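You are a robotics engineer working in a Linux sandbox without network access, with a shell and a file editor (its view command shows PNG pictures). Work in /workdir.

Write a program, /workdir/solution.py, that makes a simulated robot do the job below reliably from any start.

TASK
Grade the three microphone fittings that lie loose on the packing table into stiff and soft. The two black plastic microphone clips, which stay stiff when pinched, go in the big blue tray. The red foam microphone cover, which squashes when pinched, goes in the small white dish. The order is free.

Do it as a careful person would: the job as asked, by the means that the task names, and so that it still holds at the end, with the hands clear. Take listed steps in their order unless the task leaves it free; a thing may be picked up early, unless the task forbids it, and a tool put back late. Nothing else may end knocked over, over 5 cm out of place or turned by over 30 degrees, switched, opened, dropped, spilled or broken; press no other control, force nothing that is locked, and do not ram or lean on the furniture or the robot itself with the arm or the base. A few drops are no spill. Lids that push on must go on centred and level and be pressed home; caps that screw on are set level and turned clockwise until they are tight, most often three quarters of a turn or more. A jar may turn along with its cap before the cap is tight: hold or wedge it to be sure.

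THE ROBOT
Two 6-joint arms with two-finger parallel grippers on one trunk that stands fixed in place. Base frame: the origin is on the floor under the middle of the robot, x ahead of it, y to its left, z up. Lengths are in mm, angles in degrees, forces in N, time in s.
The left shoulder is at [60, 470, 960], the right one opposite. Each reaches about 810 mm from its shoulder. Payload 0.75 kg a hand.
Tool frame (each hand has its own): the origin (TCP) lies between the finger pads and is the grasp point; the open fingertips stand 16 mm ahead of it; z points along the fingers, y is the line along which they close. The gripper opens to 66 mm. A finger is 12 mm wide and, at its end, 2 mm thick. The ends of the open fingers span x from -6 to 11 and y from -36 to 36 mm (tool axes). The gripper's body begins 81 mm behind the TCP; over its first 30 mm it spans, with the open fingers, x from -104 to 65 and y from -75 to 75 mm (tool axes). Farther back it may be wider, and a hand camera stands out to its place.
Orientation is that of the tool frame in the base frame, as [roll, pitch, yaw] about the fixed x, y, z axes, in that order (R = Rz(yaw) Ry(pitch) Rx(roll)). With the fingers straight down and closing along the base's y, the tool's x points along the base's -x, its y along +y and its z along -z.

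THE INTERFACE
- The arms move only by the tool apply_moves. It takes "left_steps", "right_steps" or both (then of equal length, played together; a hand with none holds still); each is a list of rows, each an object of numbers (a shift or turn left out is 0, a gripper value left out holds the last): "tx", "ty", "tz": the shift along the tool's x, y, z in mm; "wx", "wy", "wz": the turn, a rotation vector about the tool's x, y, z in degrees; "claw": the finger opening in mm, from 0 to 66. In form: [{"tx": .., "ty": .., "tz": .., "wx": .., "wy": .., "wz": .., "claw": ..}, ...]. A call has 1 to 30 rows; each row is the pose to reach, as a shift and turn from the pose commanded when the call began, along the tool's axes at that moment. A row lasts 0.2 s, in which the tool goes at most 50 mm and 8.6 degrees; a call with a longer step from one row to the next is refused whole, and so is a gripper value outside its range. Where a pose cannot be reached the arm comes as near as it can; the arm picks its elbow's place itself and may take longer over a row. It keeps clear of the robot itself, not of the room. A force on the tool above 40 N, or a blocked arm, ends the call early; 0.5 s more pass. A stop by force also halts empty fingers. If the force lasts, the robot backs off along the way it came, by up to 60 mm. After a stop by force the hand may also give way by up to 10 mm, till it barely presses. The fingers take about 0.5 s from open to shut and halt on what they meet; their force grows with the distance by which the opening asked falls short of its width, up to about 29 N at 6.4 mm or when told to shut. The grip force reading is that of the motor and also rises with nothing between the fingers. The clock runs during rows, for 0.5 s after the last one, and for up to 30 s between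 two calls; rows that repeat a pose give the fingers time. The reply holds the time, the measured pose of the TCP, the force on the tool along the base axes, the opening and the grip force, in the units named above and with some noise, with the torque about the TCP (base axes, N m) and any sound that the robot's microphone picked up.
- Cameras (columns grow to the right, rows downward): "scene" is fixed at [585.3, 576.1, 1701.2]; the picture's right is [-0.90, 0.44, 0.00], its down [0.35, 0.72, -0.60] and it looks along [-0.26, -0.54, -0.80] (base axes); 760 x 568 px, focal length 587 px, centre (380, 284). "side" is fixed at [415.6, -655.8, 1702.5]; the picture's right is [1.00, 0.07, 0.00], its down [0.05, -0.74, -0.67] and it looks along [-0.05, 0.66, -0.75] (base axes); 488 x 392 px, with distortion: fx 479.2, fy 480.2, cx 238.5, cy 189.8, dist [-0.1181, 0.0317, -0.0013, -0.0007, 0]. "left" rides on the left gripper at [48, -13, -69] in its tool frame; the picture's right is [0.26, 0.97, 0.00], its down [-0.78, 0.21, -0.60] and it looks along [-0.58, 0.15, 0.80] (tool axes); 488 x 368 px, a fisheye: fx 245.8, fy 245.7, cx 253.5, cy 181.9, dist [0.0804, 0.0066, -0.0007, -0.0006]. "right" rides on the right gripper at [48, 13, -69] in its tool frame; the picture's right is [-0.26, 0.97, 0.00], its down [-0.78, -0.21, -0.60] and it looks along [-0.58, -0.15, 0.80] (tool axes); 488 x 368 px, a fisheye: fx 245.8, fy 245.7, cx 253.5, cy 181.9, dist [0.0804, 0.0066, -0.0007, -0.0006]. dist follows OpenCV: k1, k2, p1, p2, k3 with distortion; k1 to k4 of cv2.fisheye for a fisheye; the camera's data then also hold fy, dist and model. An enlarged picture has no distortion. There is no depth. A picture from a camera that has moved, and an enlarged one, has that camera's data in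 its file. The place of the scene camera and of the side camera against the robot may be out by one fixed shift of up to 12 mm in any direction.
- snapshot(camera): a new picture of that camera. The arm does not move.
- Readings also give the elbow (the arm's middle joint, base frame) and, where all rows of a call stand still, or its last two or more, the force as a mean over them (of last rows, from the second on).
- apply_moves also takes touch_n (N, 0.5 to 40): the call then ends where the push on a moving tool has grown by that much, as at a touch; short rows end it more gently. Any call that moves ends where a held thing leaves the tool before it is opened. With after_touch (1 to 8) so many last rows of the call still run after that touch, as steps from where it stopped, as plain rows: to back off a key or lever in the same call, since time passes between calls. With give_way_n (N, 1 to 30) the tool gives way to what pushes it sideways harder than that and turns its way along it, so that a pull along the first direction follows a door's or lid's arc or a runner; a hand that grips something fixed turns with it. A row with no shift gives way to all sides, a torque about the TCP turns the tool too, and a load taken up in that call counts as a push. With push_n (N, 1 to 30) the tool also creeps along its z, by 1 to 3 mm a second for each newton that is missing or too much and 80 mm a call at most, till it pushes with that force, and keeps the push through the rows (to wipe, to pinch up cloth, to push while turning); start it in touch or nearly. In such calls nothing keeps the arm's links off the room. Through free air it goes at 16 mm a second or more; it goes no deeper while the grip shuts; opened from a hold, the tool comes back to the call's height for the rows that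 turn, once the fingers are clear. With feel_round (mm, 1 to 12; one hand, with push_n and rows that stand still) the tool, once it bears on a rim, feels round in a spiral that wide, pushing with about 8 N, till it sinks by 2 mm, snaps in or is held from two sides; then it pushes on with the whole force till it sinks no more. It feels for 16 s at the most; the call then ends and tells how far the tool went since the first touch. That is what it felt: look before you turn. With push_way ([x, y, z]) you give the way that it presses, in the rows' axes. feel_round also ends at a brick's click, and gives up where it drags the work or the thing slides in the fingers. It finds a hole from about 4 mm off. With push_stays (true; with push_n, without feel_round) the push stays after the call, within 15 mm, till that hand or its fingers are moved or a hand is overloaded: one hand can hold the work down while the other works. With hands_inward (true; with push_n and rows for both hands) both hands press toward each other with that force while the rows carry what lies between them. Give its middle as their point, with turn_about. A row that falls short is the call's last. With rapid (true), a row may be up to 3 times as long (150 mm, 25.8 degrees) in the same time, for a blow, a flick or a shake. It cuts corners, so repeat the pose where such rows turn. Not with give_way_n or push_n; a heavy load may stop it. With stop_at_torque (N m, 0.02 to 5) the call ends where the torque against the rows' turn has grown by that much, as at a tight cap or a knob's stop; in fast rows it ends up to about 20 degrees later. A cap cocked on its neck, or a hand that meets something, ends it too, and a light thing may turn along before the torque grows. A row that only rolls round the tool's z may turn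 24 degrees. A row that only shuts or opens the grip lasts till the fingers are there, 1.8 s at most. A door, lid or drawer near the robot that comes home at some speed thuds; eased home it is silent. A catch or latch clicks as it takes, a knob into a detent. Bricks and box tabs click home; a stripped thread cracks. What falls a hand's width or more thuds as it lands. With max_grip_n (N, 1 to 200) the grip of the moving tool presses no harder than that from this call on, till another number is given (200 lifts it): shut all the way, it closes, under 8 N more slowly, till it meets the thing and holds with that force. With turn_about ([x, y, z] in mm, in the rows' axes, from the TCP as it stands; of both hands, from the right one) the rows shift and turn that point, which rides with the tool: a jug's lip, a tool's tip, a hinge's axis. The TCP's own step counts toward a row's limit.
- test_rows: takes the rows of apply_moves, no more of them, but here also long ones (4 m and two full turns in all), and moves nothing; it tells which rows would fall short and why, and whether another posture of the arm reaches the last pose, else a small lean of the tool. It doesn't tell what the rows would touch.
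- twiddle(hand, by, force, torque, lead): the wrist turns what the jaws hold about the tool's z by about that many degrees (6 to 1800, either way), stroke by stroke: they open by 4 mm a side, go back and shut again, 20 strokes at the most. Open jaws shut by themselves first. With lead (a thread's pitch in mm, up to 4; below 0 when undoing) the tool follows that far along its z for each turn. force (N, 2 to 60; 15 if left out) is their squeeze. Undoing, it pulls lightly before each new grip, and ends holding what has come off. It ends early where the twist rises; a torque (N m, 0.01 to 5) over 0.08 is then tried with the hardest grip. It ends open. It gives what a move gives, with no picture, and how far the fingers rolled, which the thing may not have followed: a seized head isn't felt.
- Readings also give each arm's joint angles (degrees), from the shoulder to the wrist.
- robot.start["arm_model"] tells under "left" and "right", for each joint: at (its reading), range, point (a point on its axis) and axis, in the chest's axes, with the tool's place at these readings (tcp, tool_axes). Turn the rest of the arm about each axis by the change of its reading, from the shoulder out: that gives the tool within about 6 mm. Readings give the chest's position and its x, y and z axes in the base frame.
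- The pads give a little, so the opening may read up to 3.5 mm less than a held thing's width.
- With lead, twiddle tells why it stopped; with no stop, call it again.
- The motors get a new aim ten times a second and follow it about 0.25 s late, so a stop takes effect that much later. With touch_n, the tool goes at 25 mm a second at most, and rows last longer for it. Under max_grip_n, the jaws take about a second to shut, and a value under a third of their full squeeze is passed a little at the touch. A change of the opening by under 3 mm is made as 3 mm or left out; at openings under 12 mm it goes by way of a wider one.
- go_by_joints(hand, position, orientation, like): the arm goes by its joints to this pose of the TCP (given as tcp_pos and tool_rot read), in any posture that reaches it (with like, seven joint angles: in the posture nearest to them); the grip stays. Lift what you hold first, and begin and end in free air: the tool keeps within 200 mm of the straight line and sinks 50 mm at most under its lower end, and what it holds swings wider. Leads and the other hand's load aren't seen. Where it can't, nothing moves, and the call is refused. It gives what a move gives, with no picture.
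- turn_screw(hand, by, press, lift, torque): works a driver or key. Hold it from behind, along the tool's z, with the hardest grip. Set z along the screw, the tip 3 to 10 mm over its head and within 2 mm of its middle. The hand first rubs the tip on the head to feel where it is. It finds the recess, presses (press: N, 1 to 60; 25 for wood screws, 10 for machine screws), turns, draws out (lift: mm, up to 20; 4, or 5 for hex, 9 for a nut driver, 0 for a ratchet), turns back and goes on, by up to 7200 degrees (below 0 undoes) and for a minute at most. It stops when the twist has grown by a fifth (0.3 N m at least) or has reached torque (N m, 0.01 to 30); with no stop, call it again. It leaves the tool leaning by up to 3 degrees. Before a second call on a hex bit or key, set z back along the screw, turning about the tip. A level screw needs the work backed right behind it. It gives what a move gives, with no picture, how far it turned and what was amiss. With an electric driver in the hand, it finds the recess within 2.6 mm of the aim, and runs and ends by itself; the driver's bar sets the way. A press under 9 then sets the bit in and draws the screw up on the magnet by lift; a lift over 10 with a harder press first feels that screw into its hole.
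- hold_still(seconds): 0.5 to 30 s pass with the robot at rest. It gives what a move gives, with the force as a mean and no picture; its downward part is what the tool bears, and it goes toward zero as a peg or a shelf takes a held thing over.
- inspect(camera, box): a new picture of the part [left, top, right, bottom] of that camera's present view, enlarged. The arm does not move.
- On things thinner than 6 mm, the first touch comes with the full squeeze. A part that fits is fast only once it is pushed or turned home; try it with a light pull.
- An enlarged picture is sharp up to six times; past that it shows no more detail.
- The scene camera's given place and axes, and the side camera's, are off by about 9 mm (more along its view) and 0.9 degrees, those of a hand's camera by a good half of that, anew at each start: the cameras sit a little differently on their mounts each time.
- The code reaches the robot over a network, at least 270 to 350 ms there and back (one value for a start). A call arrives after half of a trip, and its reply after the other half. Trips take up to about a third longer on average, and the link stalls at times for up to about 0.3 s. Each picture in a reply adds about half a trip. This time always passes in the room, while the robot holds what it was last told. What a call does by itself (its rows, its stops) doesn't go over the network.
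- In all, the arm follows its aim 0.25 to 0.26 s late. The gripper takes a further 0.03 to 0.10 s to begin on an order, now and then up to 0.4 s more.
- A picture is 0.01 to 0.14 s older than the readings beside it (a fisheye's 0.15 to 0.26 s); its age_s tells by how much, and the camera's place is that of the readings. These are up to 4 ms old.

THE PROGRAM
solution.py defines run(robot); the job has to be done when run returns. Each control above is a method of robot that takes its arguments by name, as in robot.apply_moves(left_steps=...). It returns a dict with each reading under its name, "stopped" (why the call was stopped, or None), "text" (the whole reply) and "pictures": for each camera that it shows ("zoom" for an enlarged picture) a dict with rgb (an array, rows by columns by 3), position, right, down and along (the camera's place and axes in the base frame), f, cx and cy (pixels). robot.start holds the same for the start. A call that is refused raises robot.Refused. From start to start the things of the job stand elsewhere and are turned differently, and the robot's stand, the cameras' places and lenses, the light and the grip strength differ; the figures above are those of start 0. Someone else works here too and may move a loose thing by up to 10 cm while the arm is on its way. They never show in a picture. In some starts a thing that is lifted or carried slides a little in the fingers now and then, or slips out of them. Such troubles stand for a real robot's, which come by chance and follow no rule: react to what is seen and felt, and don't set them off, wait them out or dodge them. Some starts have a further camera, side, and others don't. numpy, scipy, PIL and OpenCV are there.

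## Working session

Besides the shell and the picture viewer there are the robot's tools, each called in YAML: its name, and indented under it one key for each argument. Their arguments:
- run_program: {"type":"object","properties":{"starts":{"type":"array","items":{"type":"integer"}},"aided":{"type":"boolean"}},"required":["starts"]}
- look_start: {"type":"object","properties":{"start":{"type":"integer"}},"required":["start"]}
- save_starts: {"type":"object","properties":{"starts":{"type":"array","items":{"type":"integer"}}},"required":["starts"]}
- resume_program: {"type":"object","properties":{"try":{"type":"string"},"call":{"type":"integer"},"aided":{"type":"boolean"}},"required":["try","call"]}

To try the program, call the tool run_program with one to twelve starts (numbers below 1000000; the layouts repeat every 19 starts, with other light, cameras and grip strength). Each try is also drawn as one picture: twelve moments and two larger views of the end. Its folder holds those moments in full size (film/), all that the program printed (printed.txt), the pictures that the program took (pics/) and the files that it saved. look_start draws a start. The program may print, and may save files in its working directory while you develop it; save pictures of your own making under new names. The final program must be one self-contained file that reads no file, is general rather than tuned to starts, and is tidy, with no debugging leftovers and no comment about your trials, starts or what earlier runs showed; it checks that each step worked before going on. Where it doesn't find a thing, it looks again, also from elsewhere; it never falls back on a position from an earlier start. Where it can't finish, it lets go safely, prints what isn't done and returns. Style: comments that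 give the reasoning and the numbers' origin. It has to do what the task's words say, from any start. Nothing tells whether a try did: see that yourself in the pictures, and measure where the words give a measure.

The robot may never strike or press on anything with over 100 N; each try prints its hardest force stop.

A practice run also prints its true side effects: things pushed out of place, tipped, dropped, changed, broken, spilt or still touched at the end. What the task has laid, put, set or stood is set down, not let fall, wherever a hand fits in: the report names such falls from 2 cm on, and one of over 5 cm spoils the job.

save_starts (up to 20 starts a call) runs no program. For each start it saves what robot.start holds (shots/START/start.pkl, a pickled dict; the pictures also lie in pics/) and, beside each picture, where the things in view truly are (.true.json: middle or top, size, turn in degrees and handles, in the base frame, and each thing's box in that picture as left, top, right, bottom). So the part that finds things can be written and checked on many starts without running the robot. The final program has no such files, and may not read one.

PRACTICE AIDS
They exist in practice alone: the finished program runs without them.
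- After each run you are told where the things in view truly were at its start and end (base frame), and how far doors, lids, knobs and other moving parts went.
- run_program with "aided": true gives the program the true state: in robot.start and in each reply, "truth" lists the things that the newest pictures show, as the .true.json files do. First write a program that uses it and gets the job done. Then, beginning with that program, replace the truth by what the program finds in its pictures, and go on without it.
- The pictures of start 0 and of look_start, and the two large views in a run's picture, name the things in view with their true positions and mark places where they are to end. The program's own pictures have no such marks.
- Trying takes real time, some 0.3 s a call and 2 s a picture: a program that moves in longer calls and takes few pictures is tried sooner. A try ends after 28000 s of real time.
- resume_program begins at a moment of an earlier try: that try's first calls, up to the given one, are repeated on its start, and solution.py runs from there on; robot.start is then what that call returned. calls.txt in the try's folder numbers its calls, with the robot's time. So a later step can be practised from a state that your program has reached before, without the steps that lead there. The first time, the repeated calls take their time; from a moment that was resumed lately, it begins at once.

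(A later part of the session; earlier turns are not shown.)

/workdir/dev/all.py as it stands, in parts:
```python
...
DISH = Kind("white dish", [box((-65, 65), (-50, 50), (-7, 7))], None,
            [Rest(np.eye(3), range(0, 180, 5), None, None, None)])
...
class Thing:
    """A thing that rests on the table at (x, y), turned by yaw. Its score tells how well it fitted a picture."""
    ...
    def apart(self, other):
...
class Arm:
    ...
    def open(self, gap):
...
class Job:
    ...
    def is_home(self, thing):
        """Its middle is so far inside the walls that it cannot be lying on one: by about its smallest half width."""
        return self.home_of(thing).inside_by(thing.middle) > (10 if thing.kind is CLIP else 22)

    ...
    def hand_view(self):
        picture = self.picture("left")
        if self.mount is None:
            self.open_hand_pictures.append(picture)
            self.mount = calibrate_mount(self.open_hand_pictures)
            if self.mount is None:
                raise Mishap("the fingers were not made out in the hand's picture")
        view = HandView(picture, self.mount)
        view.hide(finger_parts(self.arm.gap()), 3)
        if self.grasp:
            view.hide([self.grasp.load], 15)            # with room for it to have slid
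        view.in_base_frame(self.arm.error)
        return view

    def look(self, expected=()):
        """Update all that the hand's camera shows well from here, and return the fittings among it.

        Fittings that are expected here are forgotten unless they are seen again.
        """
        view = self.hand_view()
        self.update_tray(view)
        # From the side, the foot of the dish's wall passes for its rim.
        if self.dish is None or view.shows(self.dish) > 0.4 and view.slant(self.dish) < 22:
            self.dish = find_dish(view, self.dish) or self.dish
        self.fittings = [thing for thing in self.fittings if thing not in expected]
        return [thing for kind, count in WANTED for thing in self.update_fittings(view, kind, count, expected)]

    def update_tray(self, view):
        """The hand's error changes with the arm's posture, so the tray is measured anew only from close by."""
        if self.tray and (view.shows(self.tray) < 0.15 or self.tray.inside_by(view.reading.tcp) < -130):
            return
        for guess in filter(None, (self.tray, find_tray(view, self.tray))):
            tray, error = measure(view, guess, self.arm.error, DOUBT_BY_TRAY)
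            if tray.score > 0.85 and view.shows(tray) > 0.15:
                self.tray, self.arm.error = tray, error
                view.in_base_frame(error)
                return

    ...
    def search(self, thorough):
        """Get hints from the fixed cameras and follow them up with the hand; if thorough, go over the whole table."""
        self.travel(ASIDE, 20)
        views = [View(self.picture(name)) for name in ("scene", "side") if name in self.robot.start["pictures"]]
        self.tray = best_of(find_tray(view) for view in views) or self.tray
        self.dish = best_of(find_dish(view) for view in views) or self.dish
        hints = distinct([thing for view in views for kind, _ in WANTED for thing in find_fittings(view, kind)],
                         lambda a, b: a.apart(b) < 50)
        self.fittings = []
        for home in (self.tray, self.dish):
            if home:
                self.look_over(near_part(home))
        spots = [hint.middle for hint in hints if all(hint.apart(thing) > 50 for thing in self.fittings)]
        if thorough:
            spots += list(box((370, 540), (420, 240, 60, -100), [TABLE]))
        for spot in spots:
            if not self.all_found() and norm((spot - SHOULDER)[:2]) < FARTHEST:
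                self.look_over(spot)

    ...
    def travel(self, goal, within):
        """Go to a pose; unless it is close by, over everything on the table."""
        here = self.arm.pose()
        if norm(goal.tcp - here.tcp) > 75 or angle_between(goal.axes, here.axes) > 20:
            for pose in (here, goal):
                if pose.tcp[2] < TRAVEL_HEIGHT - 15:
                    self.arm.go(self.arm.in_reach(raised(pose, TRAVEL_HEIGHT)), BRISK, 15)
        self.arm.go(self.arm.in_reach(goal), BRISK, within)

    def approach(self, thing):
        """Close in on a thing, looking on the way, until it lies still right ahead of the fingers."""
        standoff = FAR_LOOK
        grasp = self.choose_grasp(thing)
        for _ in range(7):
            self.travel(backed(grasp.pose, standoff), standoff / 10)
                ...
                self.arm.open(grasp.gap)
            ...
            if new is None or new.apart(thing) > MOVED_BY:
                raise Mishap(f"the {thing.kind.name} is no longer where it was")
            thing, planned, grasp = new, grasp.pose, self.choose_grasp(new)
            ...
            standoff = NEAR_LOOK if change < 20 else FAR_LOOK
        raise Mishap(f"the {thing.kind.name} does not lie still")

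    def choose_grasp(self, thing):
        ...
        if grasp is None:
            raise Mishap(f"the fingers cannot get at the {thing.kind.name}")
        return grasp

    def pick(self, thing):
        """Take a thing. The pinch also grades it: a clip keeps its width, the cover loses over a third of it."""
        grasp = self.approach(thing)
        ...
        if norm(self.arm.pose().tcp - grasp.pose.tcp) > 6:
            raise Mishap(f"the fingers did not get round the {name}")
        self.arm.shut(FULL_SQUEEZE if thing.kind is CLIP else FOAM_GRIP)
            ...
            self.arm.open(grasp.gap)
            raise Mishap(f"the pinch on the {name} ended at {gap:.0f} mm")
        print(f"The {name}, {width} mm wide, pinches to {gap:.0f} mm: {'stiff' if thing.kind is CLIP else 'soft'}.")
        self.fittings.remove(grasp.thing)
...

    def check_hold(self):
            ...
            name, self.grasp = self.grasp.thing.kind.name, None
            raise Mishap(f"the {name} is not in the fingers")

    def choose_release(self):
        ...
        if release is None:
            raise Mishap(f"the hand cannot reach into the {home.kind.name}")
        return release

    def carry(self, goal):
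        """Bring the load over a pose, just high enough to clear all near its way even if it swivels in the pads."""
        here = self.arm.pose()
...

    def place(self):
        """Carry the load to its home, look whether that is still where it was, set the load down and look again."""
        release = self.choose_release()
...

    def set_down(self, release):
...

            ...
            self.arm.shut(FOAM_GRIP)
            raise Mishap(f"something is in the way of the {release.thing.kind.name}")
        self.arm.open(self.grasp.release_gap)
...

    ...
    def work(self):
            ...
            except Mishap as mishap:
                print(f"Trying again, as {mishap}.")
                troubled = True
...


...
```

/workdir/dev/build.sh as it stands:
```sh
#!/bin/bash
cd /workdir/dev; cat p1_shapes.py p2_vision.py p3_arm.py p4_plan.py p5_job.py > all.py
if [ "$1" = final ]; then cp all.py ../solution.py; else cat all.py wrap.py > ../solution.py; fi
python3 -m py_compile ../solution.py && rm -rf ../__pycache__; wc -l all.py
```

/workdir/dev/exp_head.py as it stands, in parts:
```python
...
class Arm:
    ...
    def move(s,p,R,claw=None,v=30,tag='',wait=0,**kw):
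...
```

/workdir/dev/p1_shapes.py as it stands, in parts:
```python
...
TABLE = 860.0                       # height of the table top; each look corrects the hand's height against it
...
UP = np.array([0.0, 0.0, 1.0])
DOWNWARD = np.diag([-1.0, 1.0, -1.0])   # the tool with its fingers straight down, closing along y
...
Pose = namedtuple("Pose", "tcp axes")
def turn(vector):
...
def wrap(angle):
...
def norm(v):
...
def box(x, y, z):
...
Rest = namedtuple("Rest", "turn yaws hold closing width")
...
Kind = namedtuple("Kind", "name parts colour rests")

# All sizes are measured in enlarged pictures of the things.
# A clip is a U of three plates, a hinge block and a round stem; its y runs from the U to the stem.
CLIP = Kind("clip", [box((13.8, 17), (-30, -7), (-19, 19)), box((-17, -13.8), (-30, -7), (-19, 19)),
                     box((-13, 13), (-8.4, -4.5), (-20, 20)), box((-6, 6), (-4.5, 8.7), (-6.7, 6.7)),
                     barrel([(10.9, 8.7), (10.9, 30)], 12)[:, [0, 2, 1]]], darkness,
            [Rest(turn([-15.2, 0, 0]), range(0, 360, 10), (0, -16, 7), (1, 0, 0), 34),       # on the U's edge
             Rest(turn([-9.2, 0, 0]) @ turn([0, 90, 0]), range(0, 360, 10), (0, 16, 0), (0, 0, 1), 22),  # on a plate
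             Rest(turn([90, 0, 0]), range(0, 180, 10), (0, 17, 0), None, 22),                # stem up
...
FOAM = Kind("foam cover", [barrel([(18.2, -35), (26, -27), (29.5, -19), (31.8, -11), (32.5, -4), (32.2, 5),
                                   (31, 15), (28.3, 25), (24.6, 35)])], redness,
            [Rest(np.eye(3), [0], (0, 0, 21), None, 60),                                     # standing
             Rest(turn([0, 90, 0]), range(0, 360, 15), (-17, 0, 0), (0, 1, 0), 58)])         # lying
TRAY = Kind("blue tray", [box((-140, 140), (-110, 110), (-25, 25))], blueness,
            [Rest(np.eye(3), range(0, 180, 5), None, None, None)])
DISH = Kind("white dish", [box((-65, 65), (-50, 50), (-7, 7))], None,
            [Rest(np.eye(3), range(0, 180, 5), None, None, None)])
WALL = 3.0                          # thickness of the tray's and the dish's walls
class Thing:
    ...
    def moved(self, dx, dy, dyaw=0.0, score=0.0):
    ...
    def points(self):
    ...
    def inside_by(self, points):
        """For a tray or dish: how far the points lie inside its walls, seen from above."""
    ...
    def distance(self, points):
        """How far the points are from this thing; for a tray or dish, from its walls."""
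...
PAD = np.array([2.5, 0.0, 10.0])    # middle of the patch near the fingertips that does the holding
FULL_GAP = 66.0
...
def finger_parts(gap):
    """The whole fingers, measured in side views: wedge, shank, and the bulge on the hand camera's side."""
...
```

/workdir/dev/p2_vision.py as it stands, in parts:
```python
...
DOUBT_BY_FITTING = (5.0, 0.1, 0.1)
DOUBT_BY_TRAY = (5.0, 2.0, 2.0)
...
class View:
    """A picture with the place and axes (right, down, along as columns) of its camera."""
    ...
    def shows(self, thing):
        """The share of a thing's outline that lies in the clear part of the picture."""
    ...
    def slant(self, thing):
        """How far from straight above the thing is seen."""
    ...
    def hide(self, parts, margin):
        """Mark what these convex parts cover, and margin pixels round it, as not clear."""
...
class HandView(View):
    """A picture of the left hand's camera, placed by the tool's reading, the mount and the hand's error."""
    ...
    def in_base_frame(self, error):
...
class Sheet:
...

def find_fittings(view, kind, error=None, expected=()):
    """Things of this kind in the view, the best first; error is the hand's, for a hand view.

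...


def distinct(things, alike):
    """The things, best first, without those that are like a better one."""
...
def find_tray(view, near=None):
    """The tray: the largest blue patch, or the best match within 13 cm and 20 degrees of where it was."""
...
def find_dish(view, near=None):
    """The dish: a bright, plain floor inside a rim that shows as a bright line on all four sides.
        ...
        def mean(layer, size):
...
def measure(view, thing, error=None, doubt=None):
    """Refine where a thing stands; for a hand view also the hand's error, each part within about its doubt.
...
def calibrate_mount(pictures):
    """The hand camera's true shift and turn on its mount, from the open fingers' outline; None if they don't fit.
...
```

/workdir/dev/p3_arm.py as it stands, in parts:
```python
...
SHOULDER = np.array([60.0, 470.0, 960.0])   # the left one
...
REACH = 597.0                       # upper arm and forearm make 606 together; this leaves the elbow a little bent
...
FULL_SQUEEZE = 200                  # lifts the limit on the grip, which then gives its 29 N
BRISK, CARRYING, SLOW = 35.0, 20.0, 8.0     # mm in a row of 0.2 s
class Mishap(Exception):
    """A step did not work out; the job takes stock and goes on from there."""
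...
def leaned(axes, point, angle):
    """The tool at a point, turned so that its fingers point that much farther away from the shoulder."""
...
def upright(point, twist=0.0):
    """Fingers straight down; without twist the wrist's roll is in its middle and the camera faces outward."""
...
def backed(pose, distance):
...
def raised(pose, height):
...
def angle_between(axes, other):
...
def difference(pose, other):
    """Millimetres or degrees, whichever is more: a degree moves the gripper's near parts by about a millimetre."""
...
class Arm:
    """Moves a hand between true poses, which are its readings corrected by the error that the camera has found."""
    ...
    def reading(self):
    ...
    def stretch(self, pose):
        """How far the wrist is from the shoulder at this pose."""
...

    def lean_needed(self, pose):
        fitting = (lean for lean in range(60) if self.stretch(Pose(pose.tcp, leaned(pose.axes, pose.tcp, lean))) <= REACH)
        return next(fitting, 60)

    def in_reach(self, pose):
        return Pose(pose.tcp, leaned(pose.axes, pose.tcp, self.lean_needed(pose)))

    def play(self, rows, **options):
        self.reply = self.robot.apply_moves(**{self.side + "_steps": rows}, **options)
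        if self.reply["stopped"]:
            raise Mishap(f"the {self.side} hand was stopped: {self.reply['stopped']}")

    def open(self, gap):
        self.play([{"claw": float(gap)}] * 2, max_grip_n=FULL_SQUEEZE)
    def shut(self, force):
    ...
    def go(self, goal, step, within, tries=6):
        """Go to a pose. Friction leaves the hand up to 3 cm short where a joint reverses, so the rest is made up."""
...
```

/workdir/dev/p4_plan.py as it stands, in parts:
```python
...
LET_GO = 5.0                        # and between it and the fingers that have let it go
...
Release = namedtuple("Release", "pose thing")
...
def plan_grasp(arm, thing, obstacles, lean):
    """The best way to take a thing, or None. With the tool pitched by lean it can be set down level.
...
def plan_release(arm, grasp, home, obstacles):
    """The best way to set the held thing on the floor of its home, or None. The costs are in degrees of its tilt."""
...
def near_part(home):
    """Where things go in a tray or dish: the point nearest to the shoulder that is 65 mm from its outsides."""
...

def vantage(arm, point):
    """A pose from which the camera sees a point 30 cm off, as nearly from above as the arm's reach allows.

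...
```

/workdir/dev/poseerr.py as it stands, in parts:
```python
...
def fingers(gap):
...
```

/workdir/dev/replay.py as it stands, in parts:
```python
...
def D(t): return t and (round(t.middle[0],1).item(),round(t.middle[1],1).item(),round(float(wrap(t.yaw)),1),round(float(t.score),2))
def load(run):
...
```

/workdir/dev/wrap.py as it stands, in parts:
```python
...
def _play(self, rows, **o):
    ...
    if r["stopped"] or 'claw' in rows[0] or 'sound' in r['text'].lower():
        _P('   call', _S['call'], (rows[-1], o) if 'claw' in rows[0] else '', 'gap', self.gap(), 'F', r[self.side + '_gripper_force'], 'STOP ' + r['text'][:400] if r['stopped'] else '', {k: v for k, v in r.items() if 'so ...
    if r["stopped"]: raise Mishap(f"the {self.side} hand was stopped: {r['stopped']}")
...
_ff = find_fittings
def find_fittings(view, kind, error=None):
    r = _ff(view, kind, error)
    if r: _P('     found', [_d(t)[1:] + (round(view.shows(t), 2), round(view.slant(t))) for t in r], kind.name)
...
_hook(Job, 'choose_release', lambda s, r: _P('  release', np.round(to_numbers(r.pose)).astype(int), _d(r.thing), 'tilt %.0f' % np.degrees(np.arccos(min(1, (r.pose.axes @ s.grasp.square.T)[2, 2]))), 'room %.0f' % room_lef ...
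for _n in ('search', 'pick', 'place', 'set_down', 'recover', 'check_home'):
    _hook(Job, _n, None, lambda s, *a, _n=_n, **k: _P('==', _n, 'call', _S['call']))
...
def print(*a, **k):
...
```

```bash
cd /workdir/dev; cat > evaldish.py <<'EOF'
exec(open('/workdir/dev/replay.py').read())
import os,multiprocessing as mp
cv2.setNumThreads(1)
pats=[a for a in sys.argv[1:] if a[0]=='0'] or ['00[789]','0[1-9]']
runs=sorted({os.path.basename(os.path.dirname(f)) for p in pats for f in glob.glob(f'/workdir/runs/{p}*/looks.pkl')})
def one(run):
    out=[];L=load(run)
    tr=[t for v,l,k in L for t in l['truth'] or [] if t['name'].startswith('pick') and 'centre' in t]
    if not tr: return []
    th=Thing(DISH,DISH.rests[0],*tr[0]['centre'][:2],tr[0]['yaw'])
    for k,(v,l,known) in enumerate(L):
        d=find_dish(v,None)
        if d and d.apart(th)<45: out.append(('ok',run,k,round(d.score,2),round(v.shows(d),2),round(v.slant(d)),(d.middle-th.middle)[:2].round(),d.yaw,l['load'] is not None))
        elif d: out.append(('false',run,k,round(d.score,2),round(v.shows(d),2),round(v.slant(d)),D(d)))
        elif v.shows(th)>.5 and v.slant(th)<45: out.append(('miss',run,k,round(v.shows(th),2),round(v.slant(th)),l['load'] is not None))
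    return out
R=sum(mp.Pool(2).map(one,runs,1),[])
for r in sorted(R,key=lambda r:(r[0],r[5])): print(*r)
EOF
python3 evaldish.py 008
```

```text
false 008_start11 11 0.3 1.0 62 (729.0, -265.5, 90.0, 0.3)
false 008_start11 15 0.28 1.0 62 (729.0, -265.5, 90.0, 0.28)
false 008_start11 7 0.21 1.0 64 (720.5, -6.9, 10.0, 0.21)
false 008_start16 19 0.37 1.0 73 (714.0, -370.5, 0.0, 0.37)
miss 008_start1 5 0.63 34 False
miss 008_start11 3 0.59 31 False
miss 008_start4 3 0.59 31 False
miss 008_start9 3 0.55 26 False
miss 008_start0 5 0.55 14 True
miss 008_start11 5 0.6 13 True
miss 008_start16 4 0.64 15 True
miss 008_start4 5 0.65 18 True
ok 008_start1 1 0.66 1.0 2 [-1.  6.] 90 False
ok 008_start0 1 0.77 1.0 4 [-3. 15.] 90 False
ok 008_start16 1 0.86 1.0 5 [ 2. 10.] 90 False
ok 008_start1 8 0.39 1.0 6 [-2.  6.] 95 False
ok 008_start1 17 0.39 1.0 6 [-1.  9.] 95 False
ok 008_start16 20 0.47 1.0 6 [0. 4.] 90 False
ok 008_start4 15 0.27 1.0 6 [-5.  5.] 95 False
ok 008_start0 6 0.24 1.0 7 [-4. 11.] 95 False
ok 008_start4 6 0.39 1.0 7 [-3.  2.] 90 False
ok 008_start9 22 0.49 1.0 7 [6. 2.] 90 False
ok 008_start16 5 0.48 1.0 8 [ 3. 12.] 90 False
ok 008_start9 1 0.56 1.0 8 [9. 5.] 90 False
ok 008_start9 6 0.54 1.0 8 [11.  6.] 90 False
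ok 008_start11 1 0.66 1.0 9 [ 7. -1.] 90 False
ok 008_start11 16 0.49 1.0 9 [7. 0.] 90 False
ok 008_start4 1 0.68 1.0 9 [-1.  2.] 90 False
ok 008_start0 15 0.26 0.98 10 [-6. -1.] 95 False
ok 008_start11 6 0.48 1.0 10 [ 7. -1.] 90 False
ok 008_start9 2 0.49 0.89 17 [ 8. -1.] 90 False
ok 008_start11 2 0.69 0.74 20 [ -0. -13.] 90 False
ok 008_start4 2 0.8 0.97 20 [ 0. -1.] 90 False
ok 008_start1 4 0.53 0.79 22 [ -3. -12.] 90 False
ok 008_start0 3 0.25 0.71 29 [6. 3.] 95 False
ok 008_start16 2 0.5 1.0 32 [ 6. -6.] 90 False
ok 008_start1 2 0.68 1.0 35 [-3.  1.] 90 False
ok 008_start1 3 0.54 0.76 40 [ -3. -18.] 90 False
ok 008_start16 3 0.36 0.77 40 [13. -9.] 95 False
ok 008_start9 12 0.22 1.0 72 [ -7. -21.] 95 False
```

```bash
cd /workdir/dev; python3 - <<'EOF'
s=open('p1_shapes.py').read()
s=s.replace('''DISH = Kind("white dish", [box((-65, 65), (-50, 50), (-7, 7))], None,
            [Rest(np.eye(3), range(0, 180, 5), None, None, None)])''','''DISH = Kind("white dish", [box((-65, 65), (-50, 50), (-7, 7))], None,
            [Rest(np.eye(3), np.arange(0, 180, 2.5), None, None, None)])''')
open('p1_shapes.py','w').write(s)

s=open('p3_arm.py').read()
s=s.replace('''        self.reply = self.robot.apply_moves(**{self.side + "_steps": rows}, **options)
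''','''        try:
            self.reply = self.robot.apply_moves(**{self.side + "_steps": rows}, **options)
        except self.robot.Refused as refusal:
            raise Mishap(f"a move was refused: {refusal}") from refusal
''')
s=s.replace('''    def lean_needed(self, pose):
        fitting = (lean for lean in range(60) if self.stretch(Pose(pose.tcp, leaned(pose.axes, pose.tcp, lean))) <= REACH)
        return next(fitting, 60)
''','''    def lean_needed(self, pose):
        for lean in range(61):
            if self.stretch(Pose(pose.tcp, leaned(pose.axes, pose.tcp, lean))) <= REACH:
                break
        return lean
''')
s+='''
    def rise(self, height, step, within):
        """Go straight up. On a slanted way the shoulder's friction would let the hand drag along low at first."""
        if self.pose().tcp[2] < height - within:
            self.go(self.in_reach(raised(self.pose(), height)), step, within)
'''
open('p3_arm.py','w').write(s)

s=open('p4_plan.py').read()
old=s[s.index('def vantage'):]
s=s.replace(old,'''def vantage(arm, point, distance):
    """A pose from which the camera sees a point, as nearly from above as the arm's reach allows.

    The fingers hide what lies over 25 degrees ahead of the tool's axis and the picture ends 6 behind it,
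    so the point is put at 13.
    """
    for lean in range(-6, 50, 2):
        axes = leaned(upright(point), point, lean)
        sight = axes @ turn([0, -13, 0])[:, 2]
        pose = Pose(point - distance * sight - axes @ HandView.SAID_EYE, axes)
        if arm.stretch(pose) <= REACH - 10:
            break
    return pose
''')
open('p4_plan.py','w').write(s)
EOF
cat > p5_job.py <<'EOF'


# ---------------------------------------------------------------- the job

WANTED = ((FOAM, 1), (CLIP, 2))     # the tall cover goes first, which clears the way for the clips
PARKED = Pose(np.array([280.0, -430.0, 1130.0]), DOWNWARD)      # right hand, in front of its shoulder
ASIDE = Pose(np.array([300.0, 520.0, 1130.0]), DOWNWARD)        # left hand, out of the fixed cameras' way
TRAVEL_HEIGHT = TABLE + 130         # 70 for the cover, 17 for the fingertips, and 30 that the arm may sag
OVERVIEW, CLOSE_VIEW = 300.0, 200.0     # from the camera; the whole tray or the whole dish just fits the picture
FAR_LOOK, NEAR_LOOK = 90.0, 40.0    # back from a grasp; at the nearer the fingertips are just over the thing
FARTHEST = 740.0                    # from the shoulder, with the tool leaning by 45 degrees
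MOVED_BY = 130.0                    # someone may move a thing by 10 cm
FOAM_GRIP = 8.0                     # flattens the cover to 6..12 mm, which the gap still tells from nothing
LOOSE_GRIP = 3.0                    # bears a fitting's weight, but lets it turn between the pads
EMPTY = 2.5                         # shut on nothing, the gap reads under 1 mm
ROUNDS, SEARCHES = 24, 4            # without mishaps the job takes 5 rounds, one of them a search


class Job:
    def __init__(self, robot):
        self.robot, self.arm = robot, Arm(robot, "left")
        self.mount, self.open_hand_pictures = None, [robot.start["pictures"]["left"]]
        self.tray = self.dish = None
        self.fittings = []          # those on the table or in their homes, as last seen by the hand
        self.grasp = None           # while something is held

    # ---- what is known

    def known(self, kind):
        return [thing for thing in self.fittings if thing.kind is kind]

    def home_of(self, kind):
        return self.tray if kind is CLIP else self.dish

    def is_home(self, thing):
        """Its middle is so far inside the walls that it cannot be lying on one: by about its smallest half width."""
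        home = self.home_of(thing.kind)
        return home is not None and home.inside_by(thing.middle) > (10 if thing.kind is CLIP else 22)

    def count_home(self, kind):
        return sum(map(self.is_home, self.known(kind)))

    def loose(self):
        """The fittings that can be taken in hand now."""
        return [thing for kind, _ in WANTED if self.home_of(kind)
                for thing in self.known(kind) if not self.is_home(thing)]

    def all_found(self):
        return all(self.home_of(kind) and len(self.known(kind)) == count for kind, count in WANTED)

    def others(self, *but):
        return [thing for thing in (self.tray, self.dish, *self.fittings) if thing and thing not in but]

    # ---- looking

    def picture(self, camera):
        return self.robot.snapshot(camera=camera)["pictures"][camera]

    def hand_view(self):
        picture = self.picture("left")
        if self.mount is None:
            self.open_hand_pictures.append(picture)
            self.mount = calibrate_mount(self.open_hand_pictures)
            if self.mount is None:
                raise Mishap("the fingers were not made out in the hand's picture")
        view = HandView(picture, self.mount)
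        view.hide(finger_parts(self.arm.gap()), 3)
        if self.grasp:
            view.hide([self.grasp.load], 15)            # with room for it to have slid
        view.in_base_frame(self.arm.error)
        return view

    def look(self, expected=()):
        """Update all that the hand's camera shows well from here, and return the fittings among it.

        Things that are expected here are looked for where they were, and forgotten unless they are seen again.
        """
        view = self.hand_view()
        self.fittings = [thing for thing in self.fittings if thing not in expected]
        self.update_tray(view, self.tray in expected)
        self.update_dish(view, self.dish in expected)
        return [thing for kind, count in WANTED
                for thing in self.update_fittings(view, kind, count, [old for old in expected if old.kind is kind])]

    def update_tray(self, view, expected):
        """The hand's error changes with the arm's posture, so the tray is measured anew only from close by."""
        old = self.tray
        if old and not expected and (view.shows(old) < 0.15 or old.inside_by(view.reading.tcp) < -130):
            return
        for guess in filter(None, (old, find_tray(view, old))):
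            tray, error = measure(view, guess, self.arm.error, DOUBT_BY_TRAY)
            if tray.score > 0.75 and view.shows(tray) > (0.15 if old else 0.5):     # good fits score 0.83 and more
                if old:             # what lies in it goes with it
                    shift = (tray.middle - old.middle)[:2]
                    self.fittings = [thing.moved(*shift) if old.inside_by(thing.middle) > 0 else thing
                                     for thing in self.fittings]
                self.tray, self.arm.error = tray, error
                view.in_base_frame(error)
                return
        view.in_base_frame(self.arm.error)
        if expected:
            self.tray = None

    def update_dish(self, view, expected):
        """From the side the foot of the wall passes for the rim, up to 2 cm off; such a view only tells of a move."""
        old = self.dish
        if old and not expected and view.shows(old) < 0.4:
            return
        dish = find_dish(view, old)
        news = old is None or dish and dish.apart(old) > 35
        if dish and view.shows(dish) > 0.5 and (view.slant(dish) < 45 and dish.score > 0.35 if news or expected
                                                else view.slant(dish) < 15):
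            self.dish = dish
        elif expected:
            self.dish = None

    def update_fittings(self, view, kind, count, expected):
        def credible(thing):        # in plain view a fitting scores over 0.62; less will do where one is expected
            return (thing.score > 0.62 and view.shows(thing) > 0.7 and view.slant(thing) < 55
                    and norm((thing.middle - SHOULDER)[:2]) < FARTHEST
                    or any(old.apart(thing) < 25 for old in expected))

        before = self.known(kind)
        seen = list(filter(credible, find_fittings(view, kind, self.arm.error, expected + before)))[:count]
        for thing in seen:
            old = min(before, key=thing.apart, default=None)
            if old and (thing.apart(old) < 35 or len(self.known(kind)) == count):
                before.remove(old)
                if thing.apart(old) < 35 and norm(thing.middle - view.eye) > 1.2 * OVERVIEW:
                    continue        # from so far off it is placed no better than before
                self.fittings.remove(old)
            self.fittings.append(thing)
        nearest = min(seen, key=lambda thing: norm(thing.middle - view.eye), default=None)
        if nearest and norm(nearest.middle - view.eye) < 1.1 * CLOSE_VIEW:      # its size then tells the height
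            self.arm.error = measure(view, nearest, self.arm.error, DOUBT_BY_FITTING)[1]
            view.in_base_frame(self.arm.error)
        return seen

    def look_over(self, point, expected=(), distance=OVERVIEW):
        self.travel(vantage(self.arm, point, distance), distance / 12)
        self.look(expected)

    def search(self, thorough):
        """Get hints from the fixed cameras and follow them up with the hand; if thorough, go over the whole table."""
        self.travel(ASIDE, 20)
        views = [View(self.picture(name)) for name in ("scene", "side") if name in self.robot.start["pictures"]]
        self.fittings = []
        for self.tray in filter(None, [self.tray, *best_first(find_tray(view) for view in views)]):
            self.look_over(near_part(self.tray), [self.tray])
            if self.tray:
                break
        for self.dish in filter(None, [self.dish, *best_first(find_dish(view) for view in views)]):
            self.look_over(self.dish.middle, [self.dish])
            if self.dish:
                break
        hints = distinct([thing for view in views for kind, _ in WANTED for thing in find_fittings(view, kind)],
                         lambda a, b: a.apart(b) < 50)
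        spots = [hint.middle for hint in hints if all(hint.apart(thing) > 50 for thing in self.fittings)]
        if thorough:                # each look covers about 20 cm of the table
            spots += list(box((370, 540), (420, 240, 60, -100), [TABLE]))
        for spot in spots:
            if not self.all_found() and norm((spot - SHOULDER)[:2]) < FARTHEST:
                self.look_over(spot)

    def check_home(self, kind):
        """Look into the tray or dish, and forget what was thought to be in it but is not seen there."""
        home = self.home_of(kind)
        expected = [thing for thing in self.fittings if home.inside_by(thing.middle) > 0]
        self.look_over(np.mean([thing.middle for thing in expected] or [near_part(home)], axis=0), expected)

    # ---- moving

    def travel(self, goal, within):
        """Go to a pose; unless it is close by, over everything on the table."""
        here = self.arm.pose()
        if norm(goal.tcp - here.tcp) > 75 or angle_between(goal.axes, here.axes) > 20:
            self.arm.rise(TRAVEL_HEIGHT, BRISK, 15)
            if goal.tcp[2] < TRAVEL_HEIGHT - 15:
                self.arm.go(self.arm.in_reach(raised(goal, TRAVEL_HEIGHT)), BRISK, 15)
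        self.arm.go(self.arm.in_reach(goal), BRISK, within)

    def approach(self, thing):
        """Close in on a thing, looking on the way, until it lies still right ahead of the fingers."""
        standoff = FAR_LOOK
        grasp = self.choose_grasp(thing)
        for _ in range(7):
            self.travel(backed(grasp.pose, standoff), 4 + standoff / 15)
            if standoff == NEAR_LOOK and abs(self.arm.gap() - grasp.gap) > 3:
                self.arm.open(grasp.gap)
            seen = [new for new in self.look([thing]) if new.kind is thing.kind and new in self.loose()]
            new = min(seen, key=thing.apart, default=None)
            if new is None or new.apart(thing) > MOVED_BY:
                raise Mishap(f"the {thing.kind.name} is no longer where it was")
            thing, planned, grasp = new, grasp.pose, self.choose_grasp(new)
            change = difference(grasp.pose, planned)
            if change < 8 and standoff == NEAR_LOOK:
                return grasp
            standoff = NEAR_LOOK if change < 20 else FAR_LOOK
        raise Mishap(f"the {thing.kind.name} does not lie still")

    def choose_grasp(self, thing):
        spot = near_part(self.home_of(thing.kind))
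        grasp = plan_grasp(self.arm, thing, self.others(thing), self.arm.lean_needed(Pose(spot, upright(spot))))
        if grasp is None:
            raise Mishap(f"the fingers cannot get at the {thing.kind.name}")
        return grasp

    def pick(self, thing):
        """Take a thing. The pinch also grades it: a clip keeps its width, the cover loses over a third of it."""
        grasp = self.approach(thing)
        name, width = thing.kind.name, grasp.thing.rest.width
        self.arm.go(grasp.pose, SLOW, 5, tries=4)       # the joints stick and slip by about 5 mm
        miss = self.arm.pose().tcp - grasp.pose.tcp
        if miss[2] > 7 or norm(miss[:2]) > 7:
            raise Mishap(f"the fingers did not get round the {name}")
        self.arm.shut(FULL_SQUEEZE if thing.kind is CLIP else FOAM_GRIP)
        gap = self.arm.gap()
        if not (abs(gap - width) < 8 if thing.kind is CLIP else EMPTY < gap < width * 2 / 3):
            raise Mishap(f"the pinch on the {name} ended at {gap:.0f} mm")
        print(f"The {name}, {width} mm wide, pinches to {gap:.0f} mm: {'stiff' if thing.kind is CLIP else 'soft'}.")
        self.fittings.remove(grasp.thing)
        self.grasp = grasp

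    def check_hold(self):
        if self.arm.gap() < EMPTY:
            name, self.grasp = self.grasp.thing.kind.name, None
            raise Mishap(f"the {name} is not in the fingers")

    def choose_release(self):
        kind = self.grasp.thing.kind
        home = self.home_of(kind)
        release = plan_release(self.arm, self.grasp, home, self.others(home))
        if release and kind is CLIP and not self.count_home(CLIP):
            # The easiest place is left for the second clip, so that the gripper need not reach over the first.
            release = plan_release(self.arm, self.grasp, home, self.others(home) + [release.thing]) or release
        if release is None:
            self.put_back()
            raise Mishap(f"the hand cannot reach into the {home.kind.name}")
        return release

    def carry(self, goal):
        """Bring the load over a pose, just high enough to clear all near its way even if it swivels in the pads."""
        way = np.linspace(self.arm.pose().tcp, goal.tcp, 30) * [1, 1, 0]
        top = max([thing.points()[:, 2].max() for thing in self.others()
                   if thing.distance(way + thing.middle * UP).min() < 70], default=TABLE)
        height = top + 10 + PAD[2] + norm((self.grasp.load - PAD)[:, ::2]).max()
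        self.arm.rise(height, CARRYING, 8)
        self.check_hold()
        self.arm.go(self.arm.in_reach(raised(goal, height)), CARRYING, 12)
        self.check_hold()

    def place(self):
        """Carry the load to its home, look whether that is still where it was, set the load down and look again."""
        release = self.choose_release()
        for _ in range(3):
            self.carry(release.pose)
            self.look()
            planned, release = release, self.choose_release()
            if difference(release.pose, planned.pose) < 20:
                break
        if difference(release.pose, planned.pose) > 5:
            self.carry(release.pose)
        self.set_down(release)
        self.check_home(release.thing.kind)

    def put_back(self):
        self.carry(self.grasp.pose)
        self.set_down(Release(self.grasp.pose, self.grasp.thing))

    def set_down(self, release):
        """Lower the load until it rests, let go and lift the fingers off it.

        The force reading is too rough to tell the touch, but the arm is soft (0.35 N a mm): the load is sent
        4 mm into the floor, which presses it on gently.
        """
        tcp, axes = release.pose
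        pressed = Pose(tcp - 4 * UP, axes)
        self.arm.go(self.arm.in_reach(Pose(tcp + 30 * UP, axes)), CARRYING, 8, tries=3)
        if not self.arm.go(pressed, SLOW, 8, tries=1):
            # It may have slid or swivelled and touch early. In a loose grip the floor rights it.
            self.arm.shut(LOOSE_GRIP)
            self.arm.go(pressed, SLOW, 8, tries=2)
        self.check_hold()
        if self.arm.pose().tcp[2] > tcp[2] + 15:
            raise Mishap(f"something is in the way of the {release.thing.kind.name}")
        self.let_go(self.grasp.release_gap)
        self.fittings.append(release.thing)

    def let_go(self, gap):
        self.arm.open(gap)
        self.grasp = None
        self.arm.rise(min(self.arm.pose().tcp[2] + 60, TRAVEL_HEIGHT), CARRYING, 12)
        self.arm.open(FULL_GAP)

    # ---- the whole

    def recover(self):
        """After a mishap: feel whether the load is still there; if not, free the hand and look at the place."""
        if self.grasp:
            self.arm.shut(FULL_SQUEEZE if self.grasp.thing.kind is CLIP else FOAM_GRIP)
            if self.arm.gap() > EMPTY:
                return
        spot = np.r_[self.arm.pose().tcp[:2], TABLE]
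        self.let_go(min(max(self.arm.gap() + 2 * LET_GO, 44), FULL_GAP))
        self.look_over(spot)

    def work(self):
        searches = mishaps = 0
        troubled = False
        for _ in range(ROUNDS):
            try:
                if troubled:
                    self.recover()
                    troubled = False
                if self.grasp:
                    self.place()
                elif self.loose():
                    self.take_next(mishaps)
                    self.place()
                elif self.all_found():
                    self.check_home(FOAM)
                    if self.all_found() and not self.loose():
                        return
                elif searches < SEARCHES:
                    searches += 1
                    self.search(thorough=searches > 1)
                else:
                    return
            except Mishap as mishap:
                print(f"Trying again, as {mishap}.")
                mishaps, troubled = mishaps + 1, True

    def take_next(self, mishaps):
        """Pick up the next loose fitting. Every third mishap shifts the order, so that one cannot block the rest."""
        if self.loose()[0].kind is FOAM:
            # The cover will hide the small dish, so that is measured first, from nearly where the hand will be.
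            self.look_over(self.dish.middle, distance=CLOSE_VIEW)
        loose = self.loose()
        if not loose:
            raise Mishap("no loose fitting is in sight")
        self.pick(loose[mishaps // 3 % len(loose)])

    def finish(self):
        """Leave nothing in the hand, take it out of the way and tell how things stand."""
        try:
            if self.grasp:
                self.put_back()
        except Mishap:
            pass
        try:
            if self.grasp:          # not even that worked: down to the table's height or to what is under it
                here = self.arm.pose()
                self.arm.go(Pose(np.r_[here.tcp[:2], self.grasp.pose.tcp[2]], here.axes), SLOW, 8, tries=2)
            if self.arm.gap() < FULL_GAP - 3:
                self.let_go(FULL_GAP)
            self.travel(ASIDE, 30)
        except Mishap as mishap:
            print(f"The hand is not drawn back, as {mishap}.")
        for (kind, count), home in zip(WANTED, (DISH, TRAY)):
            there = self.count_home(kind)
            print(f"{'Done' if there == count else 'Not done'}: {there} of {count} {kind.name}(s) in the {home.name}.")


def best_first(things):
    return sorted(filter(None, things), key=lambda thing: -thing.score)


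def run(robot):
    try:
        Arm(robot, "right").go(PARKED, BRISK, 30)
    except Mishap as mishap:
        print(f"The right hand is not parked, as {mishap}.")
    job = Job(robot)
    job.work()
    job.finish()
EOF
python3 - <<'EOF'
s=open('/workdir/dev/wrap.py').read()
s=s.replace('''def find_fittings(view, kind, error=None):
    r = _ff(view, kind, error)''','''def find_fittings(view, kind, error=None, expected=()):
    r = _ff(view, kind, error, expected)''')
s=s.replace("for _n in ('search', 'pick', 'place', 'set_down', 'recover', 'check_home'):","for _n in ('search', 'pick', 'place', 'set_down', 'recover', 'check_home', 'put_back', 'finish'):")
s=s.replace("'STOP ' + r['text'][:400]","'STOP ' + r['stopped']")
open('/workdir/dev/wrap.py','w').write(s)
EOF
./build.sh
```

```text
1163 all.py
```

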